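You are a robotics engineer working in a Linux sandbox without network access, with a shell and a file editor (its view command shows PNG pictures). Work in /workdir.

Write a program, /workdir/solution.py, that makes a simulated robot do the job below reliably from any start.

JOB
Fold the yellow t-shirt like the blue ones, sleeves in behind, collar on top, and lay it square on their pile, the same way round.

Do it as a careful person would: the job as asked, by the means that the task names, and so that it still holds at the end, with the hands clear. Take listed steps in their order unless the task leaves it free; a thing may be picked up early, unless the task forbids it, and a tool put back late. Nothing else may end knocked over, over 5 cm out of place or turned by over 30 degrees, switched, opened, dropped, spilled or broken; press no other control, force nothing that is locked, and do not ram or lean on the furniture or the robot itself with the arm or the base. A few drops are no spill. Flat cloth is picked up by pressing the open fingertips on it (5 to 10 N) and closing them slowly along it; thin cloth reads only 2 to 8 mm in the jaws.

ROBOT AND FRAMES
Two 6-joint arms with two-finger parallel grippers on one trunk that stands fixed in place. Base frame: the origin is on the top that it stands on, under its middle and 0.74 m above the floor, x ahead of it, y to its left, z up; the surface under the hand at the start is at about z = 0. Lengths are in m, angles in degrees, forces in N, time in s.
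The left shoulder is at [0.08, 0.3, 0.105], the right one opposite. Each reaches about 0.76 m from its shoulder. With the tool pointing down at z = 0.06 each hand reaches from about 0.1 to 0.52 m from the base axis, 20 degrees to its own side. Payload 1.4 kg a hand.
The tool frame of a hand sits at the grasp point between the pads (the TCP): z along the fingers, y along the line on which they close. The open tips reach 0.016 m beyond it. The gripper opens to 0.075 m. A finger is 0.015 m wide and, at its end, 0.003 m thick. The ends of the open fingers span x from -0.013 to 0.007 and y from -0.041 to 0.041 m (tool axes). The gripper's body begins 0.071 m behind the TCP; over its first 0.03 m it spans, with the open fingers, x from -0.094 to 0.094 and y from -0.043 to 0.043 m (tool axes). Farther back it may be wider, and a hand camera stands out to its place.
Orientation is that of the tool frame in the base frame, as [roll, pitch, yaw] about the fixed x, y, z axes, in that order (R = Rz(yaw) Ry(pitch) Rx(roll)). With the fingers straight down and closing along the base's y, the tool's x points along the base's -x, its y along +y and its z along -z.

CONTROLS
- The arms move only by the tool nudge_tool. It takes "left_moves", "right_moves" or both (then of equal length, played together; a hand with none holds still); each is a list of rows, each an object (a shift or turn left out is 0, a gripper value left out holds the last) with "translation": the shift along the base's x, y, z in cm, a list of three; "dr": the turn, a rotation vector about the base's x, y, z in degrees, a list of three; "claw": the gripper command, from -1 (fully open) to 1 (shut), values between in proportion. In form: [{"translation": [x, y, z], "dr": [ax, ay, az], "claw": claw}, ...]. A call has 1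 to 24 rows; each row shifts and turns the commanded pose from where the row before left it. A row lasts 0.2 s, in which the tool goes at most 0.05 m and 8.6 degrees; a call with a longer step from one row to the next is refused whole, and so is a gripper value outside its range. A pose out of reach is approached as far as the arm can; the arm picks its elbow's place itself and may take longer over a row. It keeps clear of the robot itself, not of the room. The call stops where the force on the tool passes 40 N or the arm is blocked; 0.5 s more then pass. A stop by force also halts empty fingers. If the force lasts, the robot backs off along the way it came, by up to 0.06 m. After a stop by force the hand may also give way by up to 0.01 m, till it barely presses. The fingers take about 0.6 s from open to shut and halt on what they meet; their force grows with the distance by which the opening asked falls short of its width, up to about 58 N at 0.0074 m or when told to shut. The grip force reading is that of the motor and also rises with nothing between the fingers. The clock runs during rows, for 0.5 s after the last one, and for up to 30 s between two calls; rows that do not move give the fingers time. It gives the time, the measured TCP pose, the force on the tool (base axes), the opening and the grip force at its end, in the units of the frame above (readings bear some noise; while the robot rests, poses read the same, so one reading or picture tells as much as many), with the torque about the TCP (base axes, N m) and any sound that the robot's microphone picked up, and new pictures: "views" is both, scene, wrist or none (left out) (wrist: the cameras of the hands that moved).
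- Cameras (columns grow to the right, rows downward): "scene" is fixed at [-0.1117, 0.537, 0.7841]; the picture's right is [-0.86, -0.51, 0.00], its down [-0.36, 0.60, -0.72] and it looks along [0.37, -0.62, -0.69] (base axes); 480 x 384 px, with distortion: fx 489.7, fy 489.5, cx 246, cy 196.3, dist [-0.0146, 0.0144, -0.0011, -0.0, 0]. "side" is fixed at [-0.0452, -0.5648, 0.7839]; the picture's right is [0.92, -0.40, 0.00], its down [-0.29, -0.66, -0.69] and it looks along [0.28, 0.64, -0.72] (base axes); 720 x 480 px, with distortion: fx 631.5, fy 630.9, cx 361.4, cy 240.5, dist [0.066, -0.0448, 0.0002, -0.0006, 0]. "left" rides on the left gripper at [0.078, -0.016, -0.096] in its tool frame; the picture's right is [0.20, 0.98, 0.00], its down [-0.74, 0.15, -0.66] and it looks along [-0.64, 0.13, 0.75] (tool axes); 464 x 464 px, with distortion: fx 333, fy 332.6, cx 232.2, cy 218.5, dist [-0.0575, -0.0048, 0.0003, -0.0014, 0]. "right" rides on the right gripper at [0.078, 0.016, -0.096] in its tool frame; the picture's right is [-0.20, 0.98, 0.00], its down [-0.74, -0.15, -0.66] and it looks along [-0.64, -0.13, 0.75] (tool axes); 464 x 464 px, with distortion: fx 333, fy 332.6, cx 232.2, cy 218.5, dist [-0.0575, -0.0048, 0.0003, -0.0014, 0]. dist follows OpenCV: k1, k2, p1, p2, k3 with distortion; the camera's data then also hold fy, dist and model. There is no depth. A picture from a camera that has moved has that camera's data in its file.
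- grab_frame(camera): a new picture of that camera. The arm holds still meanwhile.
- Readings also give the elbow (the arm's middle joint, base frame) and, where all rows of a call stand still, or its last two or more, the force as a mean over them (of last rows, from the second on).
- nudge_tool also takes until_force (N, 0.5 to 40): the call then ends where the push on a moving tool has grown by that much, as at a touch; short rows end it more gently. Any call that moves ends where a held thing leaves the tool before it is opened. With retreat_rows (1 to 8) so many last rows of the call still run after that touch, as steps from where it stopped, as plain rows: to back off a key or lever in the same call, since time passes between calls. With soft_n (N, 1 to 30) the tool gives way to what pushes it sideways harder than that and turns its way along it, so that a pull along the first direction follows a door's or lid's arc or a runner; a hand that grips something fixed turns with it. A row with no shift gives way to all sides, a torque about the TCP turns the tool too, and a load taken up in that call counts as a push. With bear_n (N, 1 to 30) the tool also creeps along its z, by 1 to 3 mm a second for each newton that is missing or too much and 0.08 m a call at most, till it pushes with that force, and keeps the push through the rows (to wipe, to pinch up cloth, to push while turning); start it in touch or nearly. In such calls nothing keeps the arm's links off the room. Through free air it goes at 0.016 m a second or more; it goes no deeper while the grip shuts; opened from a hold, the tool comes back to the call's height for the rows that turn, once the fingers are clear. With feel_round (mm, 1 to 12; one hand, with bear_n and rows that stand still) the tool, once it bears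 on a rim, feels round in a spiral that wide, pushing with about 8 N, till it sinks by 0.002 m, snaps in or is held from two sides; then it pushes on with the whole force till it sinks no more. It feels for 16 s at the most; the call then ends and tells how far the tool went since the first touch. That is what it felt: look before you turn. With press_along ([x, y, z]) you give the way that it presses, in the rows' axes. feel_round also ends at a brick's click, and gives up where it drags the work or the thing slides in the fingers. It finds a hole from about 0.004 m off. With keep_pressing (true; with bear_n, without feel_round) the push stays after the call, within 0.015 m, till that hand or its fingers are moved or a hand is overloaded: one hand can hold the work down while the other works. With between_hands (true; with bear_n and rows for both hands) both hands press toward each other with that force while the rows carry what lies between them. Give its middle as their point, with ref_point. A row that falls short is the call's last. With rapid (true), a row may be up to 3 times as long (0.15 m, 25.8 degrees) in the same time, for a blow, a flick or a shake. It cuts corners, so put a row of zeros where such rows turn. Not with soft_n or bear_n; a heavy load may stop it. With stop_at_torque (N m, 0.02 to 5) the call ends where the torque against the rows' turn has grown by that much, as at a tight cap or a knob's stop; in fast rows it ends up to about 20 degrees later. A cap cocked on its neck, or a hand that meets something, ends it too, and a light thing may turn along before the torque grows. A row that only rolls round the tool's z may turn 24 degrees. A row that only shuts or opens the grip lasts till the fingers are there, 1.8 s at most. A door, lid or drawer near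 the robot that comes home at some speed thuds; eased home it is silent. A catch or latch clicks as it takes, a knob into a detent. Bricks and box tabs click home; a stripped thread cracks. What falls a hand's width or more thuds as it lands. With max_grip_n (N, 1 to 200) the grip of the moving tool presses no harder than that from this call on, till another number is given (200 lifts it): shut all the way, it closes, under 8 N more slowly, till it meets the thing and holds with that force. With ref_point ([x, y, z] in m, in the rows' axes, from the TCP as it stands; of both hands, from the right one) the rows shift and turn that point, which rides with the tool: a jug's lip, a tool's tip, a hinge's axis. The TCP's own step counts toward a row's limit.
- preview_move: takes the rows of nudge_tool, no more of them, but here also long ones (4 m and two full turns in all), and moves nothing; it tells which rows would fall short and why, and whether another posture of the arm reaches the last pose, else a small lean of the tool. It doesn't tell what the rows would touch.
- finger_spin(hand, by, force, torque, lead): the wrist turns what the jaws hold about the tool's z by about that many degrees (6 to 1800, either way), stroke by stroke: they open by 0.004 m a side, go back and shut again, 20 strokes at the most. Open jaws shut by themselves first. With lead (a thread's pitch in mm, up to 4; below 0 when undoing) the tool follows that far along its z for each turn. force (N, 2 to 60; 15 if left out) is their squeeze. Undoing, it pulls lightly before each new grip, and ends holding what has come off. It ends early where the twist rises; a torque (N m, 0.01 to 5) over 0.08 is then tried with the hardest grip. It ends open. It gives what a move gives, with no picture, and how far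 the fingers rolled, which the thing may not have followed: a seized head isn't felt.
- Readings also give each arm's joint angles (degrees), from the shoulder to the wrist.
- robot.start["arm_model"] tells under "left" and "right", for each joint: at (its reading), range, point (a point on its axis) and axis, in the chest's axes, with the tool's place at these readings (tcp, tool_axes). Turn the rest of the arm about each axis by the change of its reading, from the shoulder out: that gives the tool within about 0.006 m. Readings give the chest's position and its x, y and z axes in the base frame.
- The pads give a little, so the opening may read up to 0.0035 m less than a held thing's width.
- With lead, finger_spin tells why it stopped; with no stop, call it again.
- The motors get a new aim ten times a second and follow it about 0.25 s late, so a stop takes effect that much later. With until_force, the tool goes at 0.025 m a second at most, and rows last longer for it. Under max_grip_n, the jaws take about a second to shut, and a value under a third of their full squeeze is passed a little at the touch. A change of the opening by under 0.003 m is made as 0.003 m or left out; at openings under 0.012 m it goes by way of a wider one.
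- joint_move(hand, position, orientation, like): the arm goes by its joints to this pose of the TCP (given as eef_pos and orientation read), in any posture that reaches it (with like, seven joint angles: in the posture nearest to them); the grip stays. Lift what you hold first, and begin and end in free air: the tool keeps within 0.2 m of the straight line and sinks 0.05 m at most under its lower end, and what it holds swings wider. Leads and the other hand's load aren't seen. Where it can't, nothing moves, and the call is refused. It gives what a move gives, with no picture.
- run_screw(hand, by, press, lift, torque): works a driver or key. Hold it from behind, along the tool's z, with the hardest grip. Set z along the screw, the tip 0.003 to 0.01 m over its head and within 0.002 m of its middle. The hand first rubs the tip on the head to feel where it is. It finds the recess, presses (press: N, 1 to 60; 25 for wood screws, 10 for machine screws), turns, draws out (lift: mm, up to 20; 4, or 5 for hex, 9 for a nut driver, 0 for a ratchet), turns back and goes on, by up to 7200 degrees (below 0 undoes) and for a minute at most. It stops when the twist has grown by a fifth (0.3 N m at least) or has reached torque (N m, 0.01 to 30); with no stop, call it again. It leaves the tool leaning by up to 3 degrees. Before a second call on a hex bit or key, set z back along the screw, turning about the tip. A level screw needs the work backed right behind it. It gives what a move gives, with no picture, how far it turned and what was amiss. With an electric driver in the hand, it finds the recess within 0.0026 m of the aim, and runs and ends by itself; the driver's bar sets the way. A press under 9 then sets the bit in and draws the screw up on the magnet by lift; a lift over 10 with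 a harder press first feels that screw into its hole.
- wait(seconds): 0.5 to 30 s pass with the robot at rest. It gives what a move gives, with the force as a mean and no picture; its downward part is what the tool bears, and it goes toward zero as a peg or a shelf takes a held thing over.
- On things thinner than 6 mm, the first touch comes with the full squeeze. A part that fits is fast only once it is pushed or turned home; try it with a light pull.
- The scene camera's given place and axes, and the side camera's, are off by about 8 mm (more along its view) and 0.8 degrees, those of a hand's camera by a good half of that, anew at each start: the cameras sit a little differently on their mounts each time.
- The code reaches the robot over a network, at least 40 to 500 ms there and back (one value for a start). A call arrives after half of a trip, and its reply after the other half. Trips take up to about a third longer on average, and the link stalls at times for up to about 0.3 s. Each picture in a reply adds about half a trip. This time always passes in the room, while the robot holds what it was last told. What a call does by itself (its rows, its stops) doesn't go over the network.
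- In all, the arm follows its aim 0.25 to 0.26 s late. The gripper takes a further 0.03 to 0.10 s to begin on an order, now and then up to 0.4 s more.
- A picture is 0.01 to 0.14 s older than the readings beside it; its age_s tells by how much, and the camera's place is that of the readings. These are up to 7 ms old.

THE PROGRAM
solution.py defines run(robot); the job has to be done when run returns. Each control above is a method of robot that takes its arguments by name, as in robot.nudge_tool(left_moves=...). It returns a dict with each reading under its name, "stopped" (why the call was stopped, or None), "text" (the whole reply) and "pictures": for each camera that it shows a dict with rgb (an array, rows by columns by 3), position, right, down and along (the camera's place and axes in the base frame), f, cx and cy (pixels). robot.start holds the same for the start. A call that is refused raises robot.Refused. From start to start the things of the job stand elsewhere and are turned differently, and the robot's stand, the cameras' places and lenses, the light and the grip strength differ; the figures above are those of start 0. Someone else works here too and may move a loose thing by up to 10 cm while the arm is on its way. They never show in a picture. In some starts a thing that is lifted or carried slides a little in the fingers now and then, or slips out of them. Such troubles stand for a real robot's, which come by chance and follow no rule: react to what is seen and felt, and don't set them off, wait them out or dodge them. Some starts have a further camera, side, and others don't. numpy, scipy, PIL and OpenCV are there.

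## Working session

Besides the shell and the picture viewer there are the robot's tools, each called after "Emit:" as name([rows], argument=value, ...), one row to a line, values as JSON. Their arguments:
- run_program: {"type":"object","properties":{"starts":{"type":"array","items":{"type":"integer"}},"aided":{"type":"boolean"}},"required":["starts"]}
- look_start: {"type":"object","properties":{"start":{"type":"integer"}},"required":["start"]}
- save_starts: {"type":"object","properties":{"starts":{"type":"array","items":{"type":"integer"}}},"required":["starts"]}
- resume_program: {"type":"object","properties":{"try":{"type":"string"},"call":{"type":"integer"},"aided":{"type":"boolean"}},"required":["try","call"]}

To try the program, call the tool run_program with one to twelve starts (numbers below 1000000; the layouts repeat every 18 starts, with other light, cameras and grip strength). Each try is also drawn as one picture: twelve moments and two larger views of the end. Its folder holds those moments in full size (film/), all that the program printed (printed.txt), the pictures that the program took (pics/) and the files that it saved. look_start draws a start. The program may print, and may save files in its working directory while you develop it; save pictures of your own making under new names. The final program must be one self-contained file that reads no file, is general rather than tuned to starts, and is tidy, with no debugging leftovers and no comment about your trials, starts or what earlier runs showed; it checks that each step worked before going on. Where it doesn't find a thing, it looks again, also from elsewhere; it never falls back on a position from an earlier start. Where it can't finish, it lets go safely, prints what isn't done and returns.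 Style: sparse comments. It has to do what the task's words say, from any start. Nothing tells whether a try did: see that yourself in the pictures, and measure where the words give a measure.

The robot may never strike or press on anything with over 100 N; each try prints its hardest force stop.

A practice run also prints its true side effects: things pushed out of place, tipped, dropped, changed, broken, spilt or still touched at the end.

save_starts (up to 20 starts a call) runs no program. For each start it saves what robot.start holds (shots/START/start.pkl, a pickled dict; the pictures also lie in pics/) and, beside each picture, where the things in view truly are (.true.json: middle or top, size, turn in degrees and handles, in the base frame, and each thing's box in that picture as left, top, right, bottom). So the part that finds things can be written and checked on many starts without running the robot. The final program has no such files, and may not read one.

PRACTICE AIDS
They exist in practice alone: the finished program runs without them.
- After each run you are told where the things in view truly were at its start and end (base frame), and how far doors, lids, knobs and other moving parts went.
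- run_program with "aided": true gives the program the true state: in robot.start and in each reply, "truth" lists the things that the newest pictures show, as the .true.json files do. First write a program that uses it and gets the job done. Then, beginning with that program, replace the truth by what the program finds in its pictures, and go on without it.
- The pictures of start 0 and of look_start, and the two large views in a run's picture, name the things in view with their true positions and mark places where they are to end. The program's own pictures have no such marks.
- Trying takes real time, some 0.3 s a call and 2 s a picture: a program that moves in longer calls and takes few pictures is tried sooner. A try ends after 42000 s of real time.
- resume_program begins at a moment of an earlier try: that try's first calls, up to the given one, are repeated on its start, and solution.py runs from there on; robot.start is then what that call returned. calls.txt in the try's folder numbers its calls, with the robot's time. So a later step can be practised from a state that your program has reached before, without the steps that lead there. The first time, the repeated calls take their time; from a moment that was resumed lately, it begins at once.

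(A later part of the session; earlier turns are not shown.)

View /workdir/v/a.png

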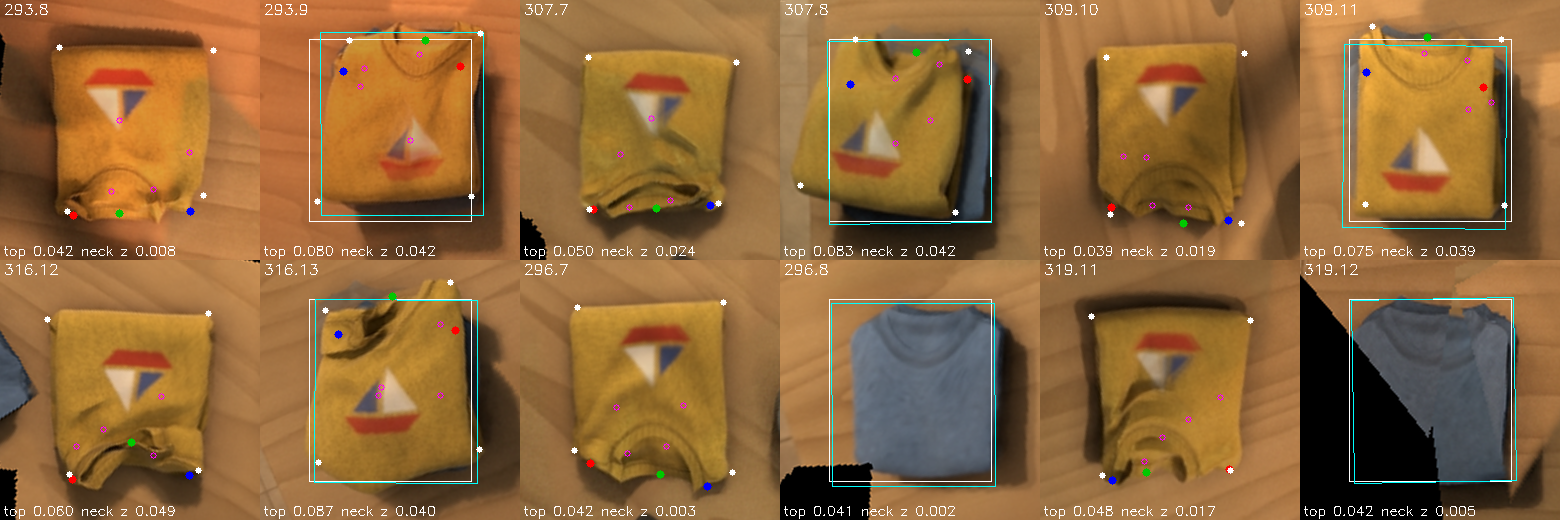

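```bash
cd /workdir; grep -n "def carrying_path" -A32 dev/src021/g_job.py | cut -d- -f2- | cut -c1-170; ls dev/*.py | tr '\n' ' ' | cut -c1-1500; echo; sed -n 1,200p dev/cl.py
```

```text
373:    def carrying_path(self, grasps, packet, length):
        """Peels the folded edge up till the cloth hangs free, then draws it down onto the pile."""
        pile, top, hang = self.rig.pile, Pile.HEIGHT, length - BITE
        target = upright(pile.frame((0, .002 - length / 2)), pile.way)
        held = np.array([g.pinched for g in grasps.values()])
        ends = np.array([target(packet.own(p)) for p in held])
        turn, middle, end = swing(held[0] - held[1], ends[0] - ends[1]), held.mean(0), ends.mean(0)
        lifted, start, high = middle + .8 * hang * packet.v, end + (hang + .06) * pile.way, top + hang + .035
        stops = [(middle + (lifted - middle) * t ** 1.3, .02 + (high - .02) * t, 0) for t in (.25, .5, .75, 1)]
        stops += [(lifted + (start - lifted) * t, high, t) for t in (.2, .4, .6, .8, .96, 1, 1)]
        stops += [(start + (end + .05 * pile.way - start) * t, high + (top + .045 - high) * t, 1) for t in (.33, .67, 1)]
        path = [{h: (at(m + rotated(p - middle, turn * t), z), rotated(packet.v, turn * t)) for h, p in zip(grasps, held)}
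                for m, z, t in stops]
        return path + [{h: (at(p, top + .018), pile.way) for h, p in zip(grasps, ends)}]

    def carrying_options(self, pair, packet, length):
        for grasps in side_by_side(pair, self.room.carrying_costs(packet)):
            yield grasps, self.carrying_path(grasps, packet, length)

    def carry(self, box):
        """Takes the folded cloth to the pile, if it is neat."""
        rig = self.rig
        for _ in range(5):
            report(self, box)
            if max(box.roughness(PACKET - (.008, 0)), box.off_centre() / .022) > 1.3 * STRICT * self.leeway():
                break
            region = rig.pile.outside(GRID) < .05
            views = rig.look(region)
            self.follow_pile(views + rig.look(region, views))
            pairs = [self.shape.grasp_pair(box.frame, apart) for apart in (np.clip(box.size[0] - .034, PAIR, .15), PAIR - .006)]
            log('CARRY')
            if not self.act((option for pair in pairs for option in self.carrying_options(pair, box.frame, box.size[1])),
                            WITHDRAW, turn_back=True):
dev/arms.py dev/at.py dev/c1.py dev/c10.py dev/c11.py dev/c12.py dev/c13.py dev/c14.py dev/c15.py dev/c16.py dev/c17.py dev/c18.py dev/c19.py dev/c2.py dev/c20.py dev/c21.py dev/c22.py dev/c23.py dev/c24.py dev/c25.py dev/c26.py dev/c27.py dev/c28.py dev/c29.py dev/c3.py dev/c30.py dev/c31.py dev/c32.py dev/c33.py dev/c34.py dev/c35.py dev/c36.py dev/c37.py dev/c38.py dev/c39.py dev/c4.py dev/c40.py dev/c41.py dev/c42.py dev/c43.py dev/c44.py dev/c45.py dev/c46.py dev/c47.py dev/c48.py dev/c49.py dev/c5.py dev/c50.py dev/c51.py dev/c52.py dev/c53.py dev/c54.py dev/c55.py dev/c56.py dev/c57.py dev/c58.py dev/c59.py dev/c6.py dev/c60.py dev/c61.py dev/c62.py dev/c63.py dev/c64.py dev/c65.py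 dev/c66.py dev/c67.py dev/c68.py dev/c69.py dev/c7.py dev/c70.py dev/c71.py dev/c72.py dev/c73.py dev/c74.py dev/c75.py dev/c76.py dev/c77.py dev/c78.py dev/c79.py dev/c8.py dev/c80.py dev/c81.py dev/c82.py dev/c83.py dev/c9.py dev/cl.py dev/common.py dev/devlog.py dev/e1.py dev/e2.py dev/e3.py dev/e4.py dev/ed.py dev/f_job_old.py dev/fake.py dev/fake2.py dev/fake3.py dev/fit.py dev/kin.py dev/ld.py dev/lib.py dev/mont.py dev/ops.py dev/pin.py dev/rp.py dev/s1.py dev/s2.py dev/s3.py dev/s4.py dev/s5.py dev/s6.py dev/s7.py dev/s8.py dev/sheet.py dev/t.py dev/use.py dev/vs.py dev/x1.py dev/x2.py dev/x3.py dev/x4.py dev/x5.py dev/x6.py dev/x7.py dev/x8.py 

import os
os.environ.setdefault('OMP_NUM_THREADS','1'); os.environ.setdefault('OPENBLAS_NUM_THREADS','1')
import numpy as np, cv2, scipy.sparse as sp, pickle, sys, time
from scipy.spatial import Delaunay, cKDTree
HALF=np.array([(.143,0),(.143,.215),(.185,.205),(.228,.285),(.125,.348),(.048,.383),(0,.372)])
OUT=np.vstack([HALF,HALF[-2::-1]*(-1,1)])
def mesh(h):
    B=np.vstack([np.linspace(a,b,max(1,round(np.linalg.norm(b-a)/h)),endpoint=False) for a,b in zip(OUT,np.roll(OUT,-1,0))])
    poly=(OUT*1000).astype(np.float32); sd=lambda P:np.array([cv2.pointPolygonTest(poly,(1000*x,1000*y),True) for x,y in P])/1000
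    G=np.array([((i+.5*(j%2))*h,j*h*.866) for i in range(-30,31) for j in range(60)]); G=G[sd(G)>.55*h]
    P=np.vstack([B,G])
    for it in range(6):
        T=Delaunay(P).simplices; T=T[sd(P[T].mean(1))>.08*h]
        A=sp.coo_matrix((np.ones(3*len(T)),(T.ravel(),np.roll(T,1,1).ravel())),(len(P),)*2); A=((A+A.T)>0)*1.
        if it<5: P[len(B):]=((A@P)/np.array(A.sum(1)))[len(B):]
    return P,T
class Cloth:
    def __init__(s,h=.013,c=.017,mu=.6,mus=.4,thick=.009,selfc=True,dt=.001,air=4.):
        s.P,s.T=mesh(h); s.n=n=len(s.P); s.dt,s.mu,s.mus,s.thick,s.selfc,s.air=dt,mu,mus,thick,selfc,air
        ed={}
        for t in s.T:
            for k in range(3): ed.setdefault(tuple(sorted((t[k],t[(k+1)%3]))),[]).append(t[(k+2)%3])
        cols=[]
        for e in ed:
            for used,l in cols:
                if e[0] not in used and e[1] not in used: break
            else: used,l=set(),[]; cols.append((used,l))
            used|=set(e); l.append(e)
        s.cols=[(np.array(l)[:,0].copy(),np.array(l)[:,1].copy(),np.linalg.norm(s.P[np.array(l)[:,0]]-s.P[np.array(l)[:,1]],axis=1)) for _,l in cols]
        s.sweep=s.cols+s.cols[-2::-1]
        cr=lambda a,b:abs(a[0]*b[1]-a[1]*b[0]); cot=lambda a,b:a@b/cr(a,b); R,C,V=[],[],[]; m=0
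        for (a,b),o in ed.items():
            if len(o)<2: continue
            x0,x1,x2,x3=s.P[[a,b,*o]]; e0,e1,e2,e3,e4=x1-x0,x2-x0,x3-x0,x2-x1,x3-x1
            c1,c2,c3,c4=cot(e0,e1),cot(e0,e2),cot(-e0,e3),cot(-e0,e4); ar=(cr(e0,e1)+cr(e0,e2))/2
            K=np.array([c3+c4,c1+c2,-c1-c3,-c2-c4])*np.sqrt(1/ar); R+=[m]*4; C+=[a,b,*o]; V+=list(K); m+=1
        K=sp.csr_matrix((V,(R,C)),(m,n)); s.Q=(K.T@K*(9.81*c**3/(.866*h*h))).tocsr()
        s.ground=lambda X:0.; s.flat()
    def flat(s):
        s.X=np.c_[s.P,np.zeros(s.n)]; s.V=0*s.X; s.pins=[]; return s
    def near(s,own): return int(np.linalg.norm(s.P-own,axis=1).argmin())
    def pinch(s,p,r=.009):
        """all layers near a place"""
        i=np.nonzero(np.linalg.norm(s.X[:,:2]-p[:2],axis=1)<r)[0]
        if not len(i): i=np.array([np.linalg.norm(s.X[:,:2]-p[:2],axis=1).argmin()])
        s.pins.append((i,s.X[i]-np.r_[p[:2],s.X[i,2].mean()])); return np.r_[p[:2],s.X[i,2].mean()]
    def hold(s,own):
        i=np.array([s.near(own)]); s.pins.append((i,np.zeros((1,3)))); return s.X[i[0]].copy()
    def step(s,goal,k):
        X0=s.X; dt=s.dt
        s.V*=1-s.air*dt; s.V-=dt*(s.Q@(X0+.002*s.V)); s.V[:,2]-=9.81*dt; X=X0+dt*s.V
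        for (i,o),g in zip(s.pins,goal): X[i]=g+o
        for a,b,l in s.sweep:
            xa,xb=X.take(a,0),X.take(b,0); d=xa-xb; d*=(.5-.5*l/np.sqrt(np.einsum('ij,ij->i',d,d)+1e-12))[:,None]; X[a]=xa-d; X[b]=xb+d
        if s.selfc:
            if k%10==0:
                pr=cKDTree(X).query_pairs(s.thick+.003,output_type='ndarray'); pr=pr[np.linalg.norm(s.P[pr[:,0]]-s.P[pr[:,1]],axis=1)>.018]; s.pa,s.pb=pr[:,0].copy(),pr[:,1].copy()
            d=X.take(s.pa,0)-X.take(s.pb,0); L=np.sqrt(np.einsum('ij,ij->i',d,d)+1e-12); m=L<s.thick
            if m.any():
                a,b,d,L=s.pa[m],s.pb[m],d[m],L[m]; pen=np.minimum(s.thick-L,.0005); nn=d/L[:,None]
                u=d-(X0.take(a,0)-X0.take(b,0)); u-=nn*np.einsum('ij,ij->i',u,nn)[:,None]
                f=.25*(nn*pen[:,None]-u*np.minimum(1,s.mus*pen/np.sqrt(np.einsum('ij,ij->i',u,u)+1e-18))[:,None])
                for j in range(3): X[:,j]+=np.bincount(a,f[:,j],s.n)-np.bincount(b,f[:,j],s.n)
        pen=s.ground(X)-X[:,2]; i=np.nonzero(pen>0)[0]
        if len(i):
            pen=np.minimum(pen[i],.0003); u=(X-X0)[i,:2]; X[i,2]+=pen
            X[i,:2]-=u*np.minimum(1,s.mu*pen/np.sqrt((u*u).sum(1)+1e-18))[:,None]
        for (i,o),g in zip(s.pins,goal): X[i]=g+o
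        s.V=(X-X0)/dt; s.X=X
    def go(s,path,speed=.25):
        path=np.array(path,float).reshape(len(path),-1,3)
        for a,b in zip(path,path[1:]):
            n=max(10,int(np.linalg.norm(b-a,axis=-1).max()/speed/s.dt))
            for k in range(n): s.step(a+(b-a)*(k+1)/n,k)
        s.last=path[-1]
    def rest(s,t):
        for k in range(int(t/s.dt)): s.step(getattr(s,'last',[]),k)
    def release(s,t=.5): s.pins=[]; s.rest(t)
    def mask(s,R=500):
        m=np.zeros((600,600),np.uint8); U=((s.X[:,:2]-s.X[:,:2].mean(0))*R+300)*16
        for t in s.T: cv2.fillConvexPoly(m,U[t].astype(np.int32),1,shift=4)
        return m
    def area(s): return s.mask().sum()/500**2
    def draw(s,H=260,R=.27,text='',view=None,centre=None,box=None):
        X=s.X if view is None else s.X@np.array(view).T; c=X[:,:2].mean(0) if centre is None else centre; S=2*H
        im=np.full((S,S,3),(70,95,130),np.uint8); pix=lambda p:((((p-c)*(1,-1))/R+1)*H*16).astype(np.int32)
        if box is not None: cv2.fillConvexPoly(im,pix(np.array(box)),(160,110,70),shift=4)
        U=pix(X[:,:2]); N=np.cross(X[s.T[:,1]]-X[s.T[:,0]],X[s.T[:,2]]-X[s.T[:,0]]); N/=np.linalg.norm(N,axis=1)[:,None]+1e-12; own=s.P[s.T].mean(1)
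        for i in np.argsort(X[s.T,2].mean(1)):
            sh=.45+.55*abs(N[i]@(.45,.4,.8)); col=np.array((60,200,235) if N[i,2]>0 else (90,225,190))
            if np.hypot(own[i,0],own[i,1]-.385)<.05: col=col*(.5,.55,1)
            cv2.fillConvexPoly(im,U[s.T[i]],(col*sh).tolist(),shift=4)
        im=cv2.resize(im,(H,H),interpolation=cv2.INTER_AREA); cv2.putText(im,text,(3,12),0,.42,(255,255,255),1); return im
def sheet(ims,cols,f='/workdir/v/a.png'):
    ims=list(ims)+[0*ims[0]]*(-len(ims)%cols); cv2.imwrite(f,np.vstack([np.hstack(ims[i:i+cols]) for i in range(0,len(ims),cols)]))
def rot(p,a): c,s=np.cos(a),np.sin(a); return np.stack([c*p[...,0]-s*p[...,1],s*p[...,0]+c*p[...,1]],-1)
def lay(c,A,B,face=1,slack=0.,drag=.05,seed=0,length=None,low=.035,shots=None,crumple=True):
    """hang from own points A,B; lay by moving towards -y; cloth trails to +y"""
    rng=np.random.default_rng(seed); c.flat(); A,B=c.P[c.near(A)],c.P[c.near(B)]; span=np.linalg.norm(A-B)
    Y=rot(c.P-(A+B)/2,-np.arctan2(*(B-A)[::-1])); sg=np.sign(Y[:,1].mean()); L=length or abs(Y[:,1]).max(); top=L+.03
    z=sum(rng.normal()*.008*np.sin(Y@rng.normal(0,18,2)+rng.uniform(0,6)) for _ in range(4))
    c.X=np.c_[Y[:,0]*face,L+drag+z+.1*hinge(-Y[:,1]*sg)*rng.choice([-3,3]),top-Y[:,1]*sg]
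    a,b=c.hold(A),c.hold(B); P=lambda y,z,w=span-slack:[(-w/2*face,y,z),(w/2*face,y,z)]
    c.go([(a,b),P(L+drag,top,span*(.7 if crumple else 1)),P(L+drag,top)]); c.rest(.6)
    if shots is not None: shots.append(c.draw(view=[(1,0,0),(0,0,1),(0,-1,0)],text='hang'))
    c.go([P(L+drag,top),P(.045,low),P(0,.01)]); c.release(.4)
def hinge(x): return np.maximum(x,0)
def unit(v): v=np.array(v,float); return v/np.linalg.norm(v)
def mirror(p,on,n): return p-2*((p-on)@n)*n
def fold(c,P,on,n,height,arc=.9,stretch=0.,rng=None,err=0.,over=0.):
    P=np.array([c.pinch(np.array(p)) for p in P]); path=[P]; e=rng.normal(0,err,P[:,:2].shape) if err else 0
    for t in np.linspace(0,1,7)[1:]:
        d=(P[:,:2]-on)@n; q=P[:,:2]-t*(2*d+over)[:,None]*n+e*t
        if len(P)>1: u=unit(q[0]-q[1]); q=q+stretch/2*np.array([u,-u])*(t<1)
        path.append(np.c_[q,height+arc*d*np.sin(np.pi*t)])
    c.go(path,.15); c.release(.3)
def strip(c,F=(.09,.095),rng=None,err=0.,stretch=0.):
    c.flat(); c.X[:,0]*=-1
    for s,h in ((1,.012),(-1,.02)):
        fold(c,[(s*.125,.018),(s*.204,.278)],np.array([s*F[0],0]),unit((s*.365,F[0]-F[1])),h,rng=rng,err=err,stretch=stretch)
def pile(c,middle):
    c.ground=lambda X:.04*np.clip((.004-np.maximum(abs(X[:,0]-middle[0])-.09,abs(X[:,1]-middle[1])-.1))/.004,0,1)
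    return np.array(middle)+np.array([(-1,-1),(1,-1),(1,1),(-1,1)])*(.09,.1)
def extent(c,middle): return 'x%d %d y%d %d'%(*(1000*(np.r_[c.X[:,0].min(),c.X[:,0].max()]-middle[0])),*(1000*(np.r_[c.X[:,1].min(),c.X[:,1].max()]-middle[1])))
```

```bash
cd /workdir; grep -l "cl.py\|from cl" dev/*.py | tr '\n' ' '; echo; for f in $(grep -l "cl.py\|from cl" dev/*.py); do echo "--- $f $(wc -l < $f)"; done; cat dev/s4.py | cut -c1-260
```

```text
dev/c63.py dev/s1.py dev/s2.py dev/s3.py dev/s4.py dev/s5.py 
--- dev/c63.py 28
--- dev/s1.py 9
--- dev/s2.py 8
--- dev/s3.py 25
--- dev/s4.py 22
--- dev/s5.py 18
from cl import *
from multiprocessing import Pool
def job(a):
    cc,mu,seed=a; rng=np.random.default_rng(seed); c=Cloth(c=cc,mu=mu,mus=.3,thick=.006,h=.01); kw=dict(H=200,R=.21)
    strip(c,F=(.085,.09),rng=rng,err=.003,stretch=.01); ims=[c.draw(text='c%g mu%g '%(cc,mu)+extent(c,(0,0)),**kw)]; X0=c.X.copy(); w=.068
    def run(path,name,turn=0):
        c.X=X0.copy(); c.V*=0; P=np.array([c.pinch(np.array((s*w,.022))) for s in (1,-1)])
        c.go([P]+[[(*(np.array([x,y])+rot(np.array([s*(w+.003),0]),t)),z) for s in (1,-1)] for x,y,z,t in path],.15); c.release(.3)
        c.X[:,:2]=rot(c.X[:,:2],-turn); y=c.X[c.near((0,.372)),1]; ims.append(c.draw(text=name+' h%d L%d w%d'%(1000*(y-c.X[c.near((0,0)),1]),1000*np.ptp(c.X[:,1]),1000*np.ptp(c.X[:,0])),**kw))
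    def arc(y0,y1,hh,t0=0): return [(0,y0+(y1-y0)*t,.025+hh*np.sin(np.pi*t),0) for t in np.linspace(0,1,9)[1:] if t>=t0]
    run(arc(.022,.335,.14),'arc.14'); run(arc(.022,.335,.09),'arc.09'); run(arc(.022,.335,.05),'arc.05')
    run([(0,.022,.025,0),(0,-.1,.025,0)]+arc(-.1,.213,.12),'low drag')
    for z in (.08,.14):
        y0=.022-(z-.015)*.0-.12; run([(0,.022,.025,0),(0,y0+z*.6,z,0)]+[p for p in arc(y0,y0+.313,.14) if p[1]>y0+z*.6+.03],'up%g'%z)
    # curved drag, 35 deg
    def curve(T,R,straight):
        p=[(0,.022,.025,0)]+[(R*(1-np.cos(t)),.022-R*np.sin(t),.025,t) for t in np.linspace(0,T,6)[1:]]; e=np.array(p[-1][:2]); v=rot(np.array([0,1.]),T); e=e-straight*v
        return p+[(*e,.025,T)]+[(*(e+v*y),z,T) for _,y,z,_ in arc(0,.313,.12)]
    run(curve(.35,.3,0),'c20',.35); run(curve(.6,.3,.03),'c35',.6)
    return ims
if __name__=='__main__':
    sheet(sum(Pool(2).map(job,[(cc,mu,int(cc*1000+mu*10)) for cc in (.009,.013) for mu in (.5,1.)]),[]),9)
```

```bash
cd /workdir; cat dev/s5.py dev/s3.py | cut -c1-300
```

```text
from cl import *
from multiprocessing import Pool
def job(a):
    cc,mu,seed=a; rng=np.random.default_rng(seed); c=Cloth(c=cc,mu=mu,mus=.4,thick=.006,h=.01); kw=dict(H=200,R=.17)
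    strip(c,F=(.085,.094),rng=rng,err=.004,stretch=.01); ims=[c.draw(text='c%g mu%g'%(cc,mu),H=200,R=.21)]; X0=c.X.copy(); w=.066
    two=lambda y,z,w=w+.003:[(w,y,z),(-w,y,z)]
    def arc(y0,y1,hh): return [two(y0+(y1-y0)*t,.025+hh*np.sin(np.pi*t)) for t in np.linspace(0,1,9)[1:]]
    for name,y0,y1,hh in (('hem',.022,.335,.12),('col',.348,.02,.13),('col',.348,.02,.07),('col',.348,.02,.17)):
        c.ground=lambda X:0.; c.X=X0.copy(); c.V*=0; P=[c.pinch(np.array((s*w,y0))) for s in (1,-1)]
        c.go([P]+arc(y0,y1,hh),.15); c.release(.3)
        if name=='col': c.X[:,:2]*=-1
        ims.append(c.draw(text='%s %g L%d w%d'%(name,hh,1000*np.ptp(c.X[:,1]),1000*np.ptp(c.X[:,0])),**kw))
        e=np.percentile(c.X[:,1],1); L=c.X[:,1].max()-e; P=[c.pinch(np.array((s*w,e+.018))) for s in (1,-1)]; hang=L-.02; m=(0,.7); high=.04+hang+.035; sg=1 if name=='hem' else -1; end=.7+sg*(L/2-.02)
        c.go([P]+[two(e+.02+.8*hang*t**1.3,.02+(high-.02)*t) for t in (.25,.5,.75,1)]+[two(end-sg*(hang+.04),high)],.15); box=pile(c,m)
        c.go([two(end-sg*(hang+.04),high),two(end-sg*.05,.085),two(end,.065)],.15); c.release(); ims.append(c.draw(text=extent(c,m),box=box,centre=m,**kw))
    return ims
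if __name__=='__main__':
    sheet(sum(Pool(2).map(job,[(cc,mu,int(cc*1000+mu*10)) for cc in (.008,.011,.014) for mu in (.6,1.)]),[]),9)
from cl import *
from multiprocessing import Pool
import copy
def job(a):
    cc,mu,seed=a; rng=np.random.default_rng(seed); c=Cloth(c=cc,mu=mu,mus=.3,thick=.008); strip(c,rng=rng,err=.005); kw=dict(H=200,R=.2)
    ims=[c.draw(text='c%g mu%g '%(cc,mu)+extent(c,(0,0)),**kw)]; X0=c.X.copy(); w=.072
    two=lambda y,z,w=w:[(w,y,z),(-w,y,z)]; side=[(0,1,0),(0,0,1),(1,0,0)]; front=[(1,0,0),(0,0,1),(0,-1,0)]
    # half fold + flip carry; pile collar way = -y
    fold(c,[(w,.025),(-w,.025)],np.array([0,.175]),np.array([0,-1.]),.035); ims.append(c.draw(text=extent(c,(0,.28)),**kw)); X1=c.X.copy()
    y0=np.percentile(c.X[:,1],1); L=c.X[:,1].max()-y0; P=[c.pinch(np.array((s*w,y0+.02))) for s in (1,-1)]; hang=L-.025; m=(0,.6); high=.04+hang+.035; end=.6+L/2-.02
    c.go([P]+[two(y0+.02+.8*hang*t**1.3,.02+(high-.02)*t) for t in (.25,.5,.75,1)]+[two(end-hang-.06,high)],.15); c.rest(.3); ims.append(c.draw(view=front,**kw)); box=pile(c,m)
    c.go([two(end-hang-.06,high),two(end-.05,.085),two(end,.065)],.15); c.release(); ims.append(c.draw(text=extent(c,m),box=box,centre=m,**kw))
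    # S fold
    c.ground=lambda X:0.; c.X=X0.copy(); c.V*=0; P=[c.pinch(np.array((s*w,.345))) for s in (1,-1)]; m=(0,-.2); high=.04+.345+.03; ce=-.3
    c.go([P]+[two(.345-.28*t**1.3,.02+(high-.02)*t) for t in (.25,.5,.75,1)]+[two(ce,high)],.2); c.rest(.3); ims.append(c.draw(view=front,**kw)); box=pile(c,m)
    c.go([two(ce,high),two(ce+.2,.04+.19)],.15); ims.append(c.draw(view=side,**kw)); c.go([two(ce+.2,.23),two(ce+.14,.2),two(ce+.07,.14),two(ce+.04,.075)],.15); c.release()
    ims.append(c.draw(text=extent(c,m),box=box,centre=m,**kw))
    # side edge carry
    c.ground=lambda X:0.; c.X=X1.copy(); c.V*=0; x0=c.X[:,0].max()-.025; P=np.array([c.pinch(np.array((x0,y))) for y in (y0+.022,y0+L-.05)]); m=(-.4,y0+L/2); high=.04+.17+.035
    tw=lambda x,z:[(x,p[1],z) for p in P]; end=-.4-.07
    c.go([P]+[tw(x0-.13*t**1.3,.02+(high-.02)*t) for t in (.25,.5,.75,1)]+[tw(end+.22,high)],.15); c.rest(.3); ims.append(c.draw(view=side,**kw)); box=pile(c,m)
    c.go([tw(end+.22,high),tw(end+.05,.085),tw(end,.065)],.15); c.release(); ims.append(c.draw(text=extent(c,m),box=box,centre=m,**kw))
    return ims
if __name__=='__main__':
    sheet(sum(Pool(2).map(job,[(cc,mu,int(cc*1000+mu*10)) for cc in (.008,.012,.016) for mu in (.5,1.)]),[]),9)
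```

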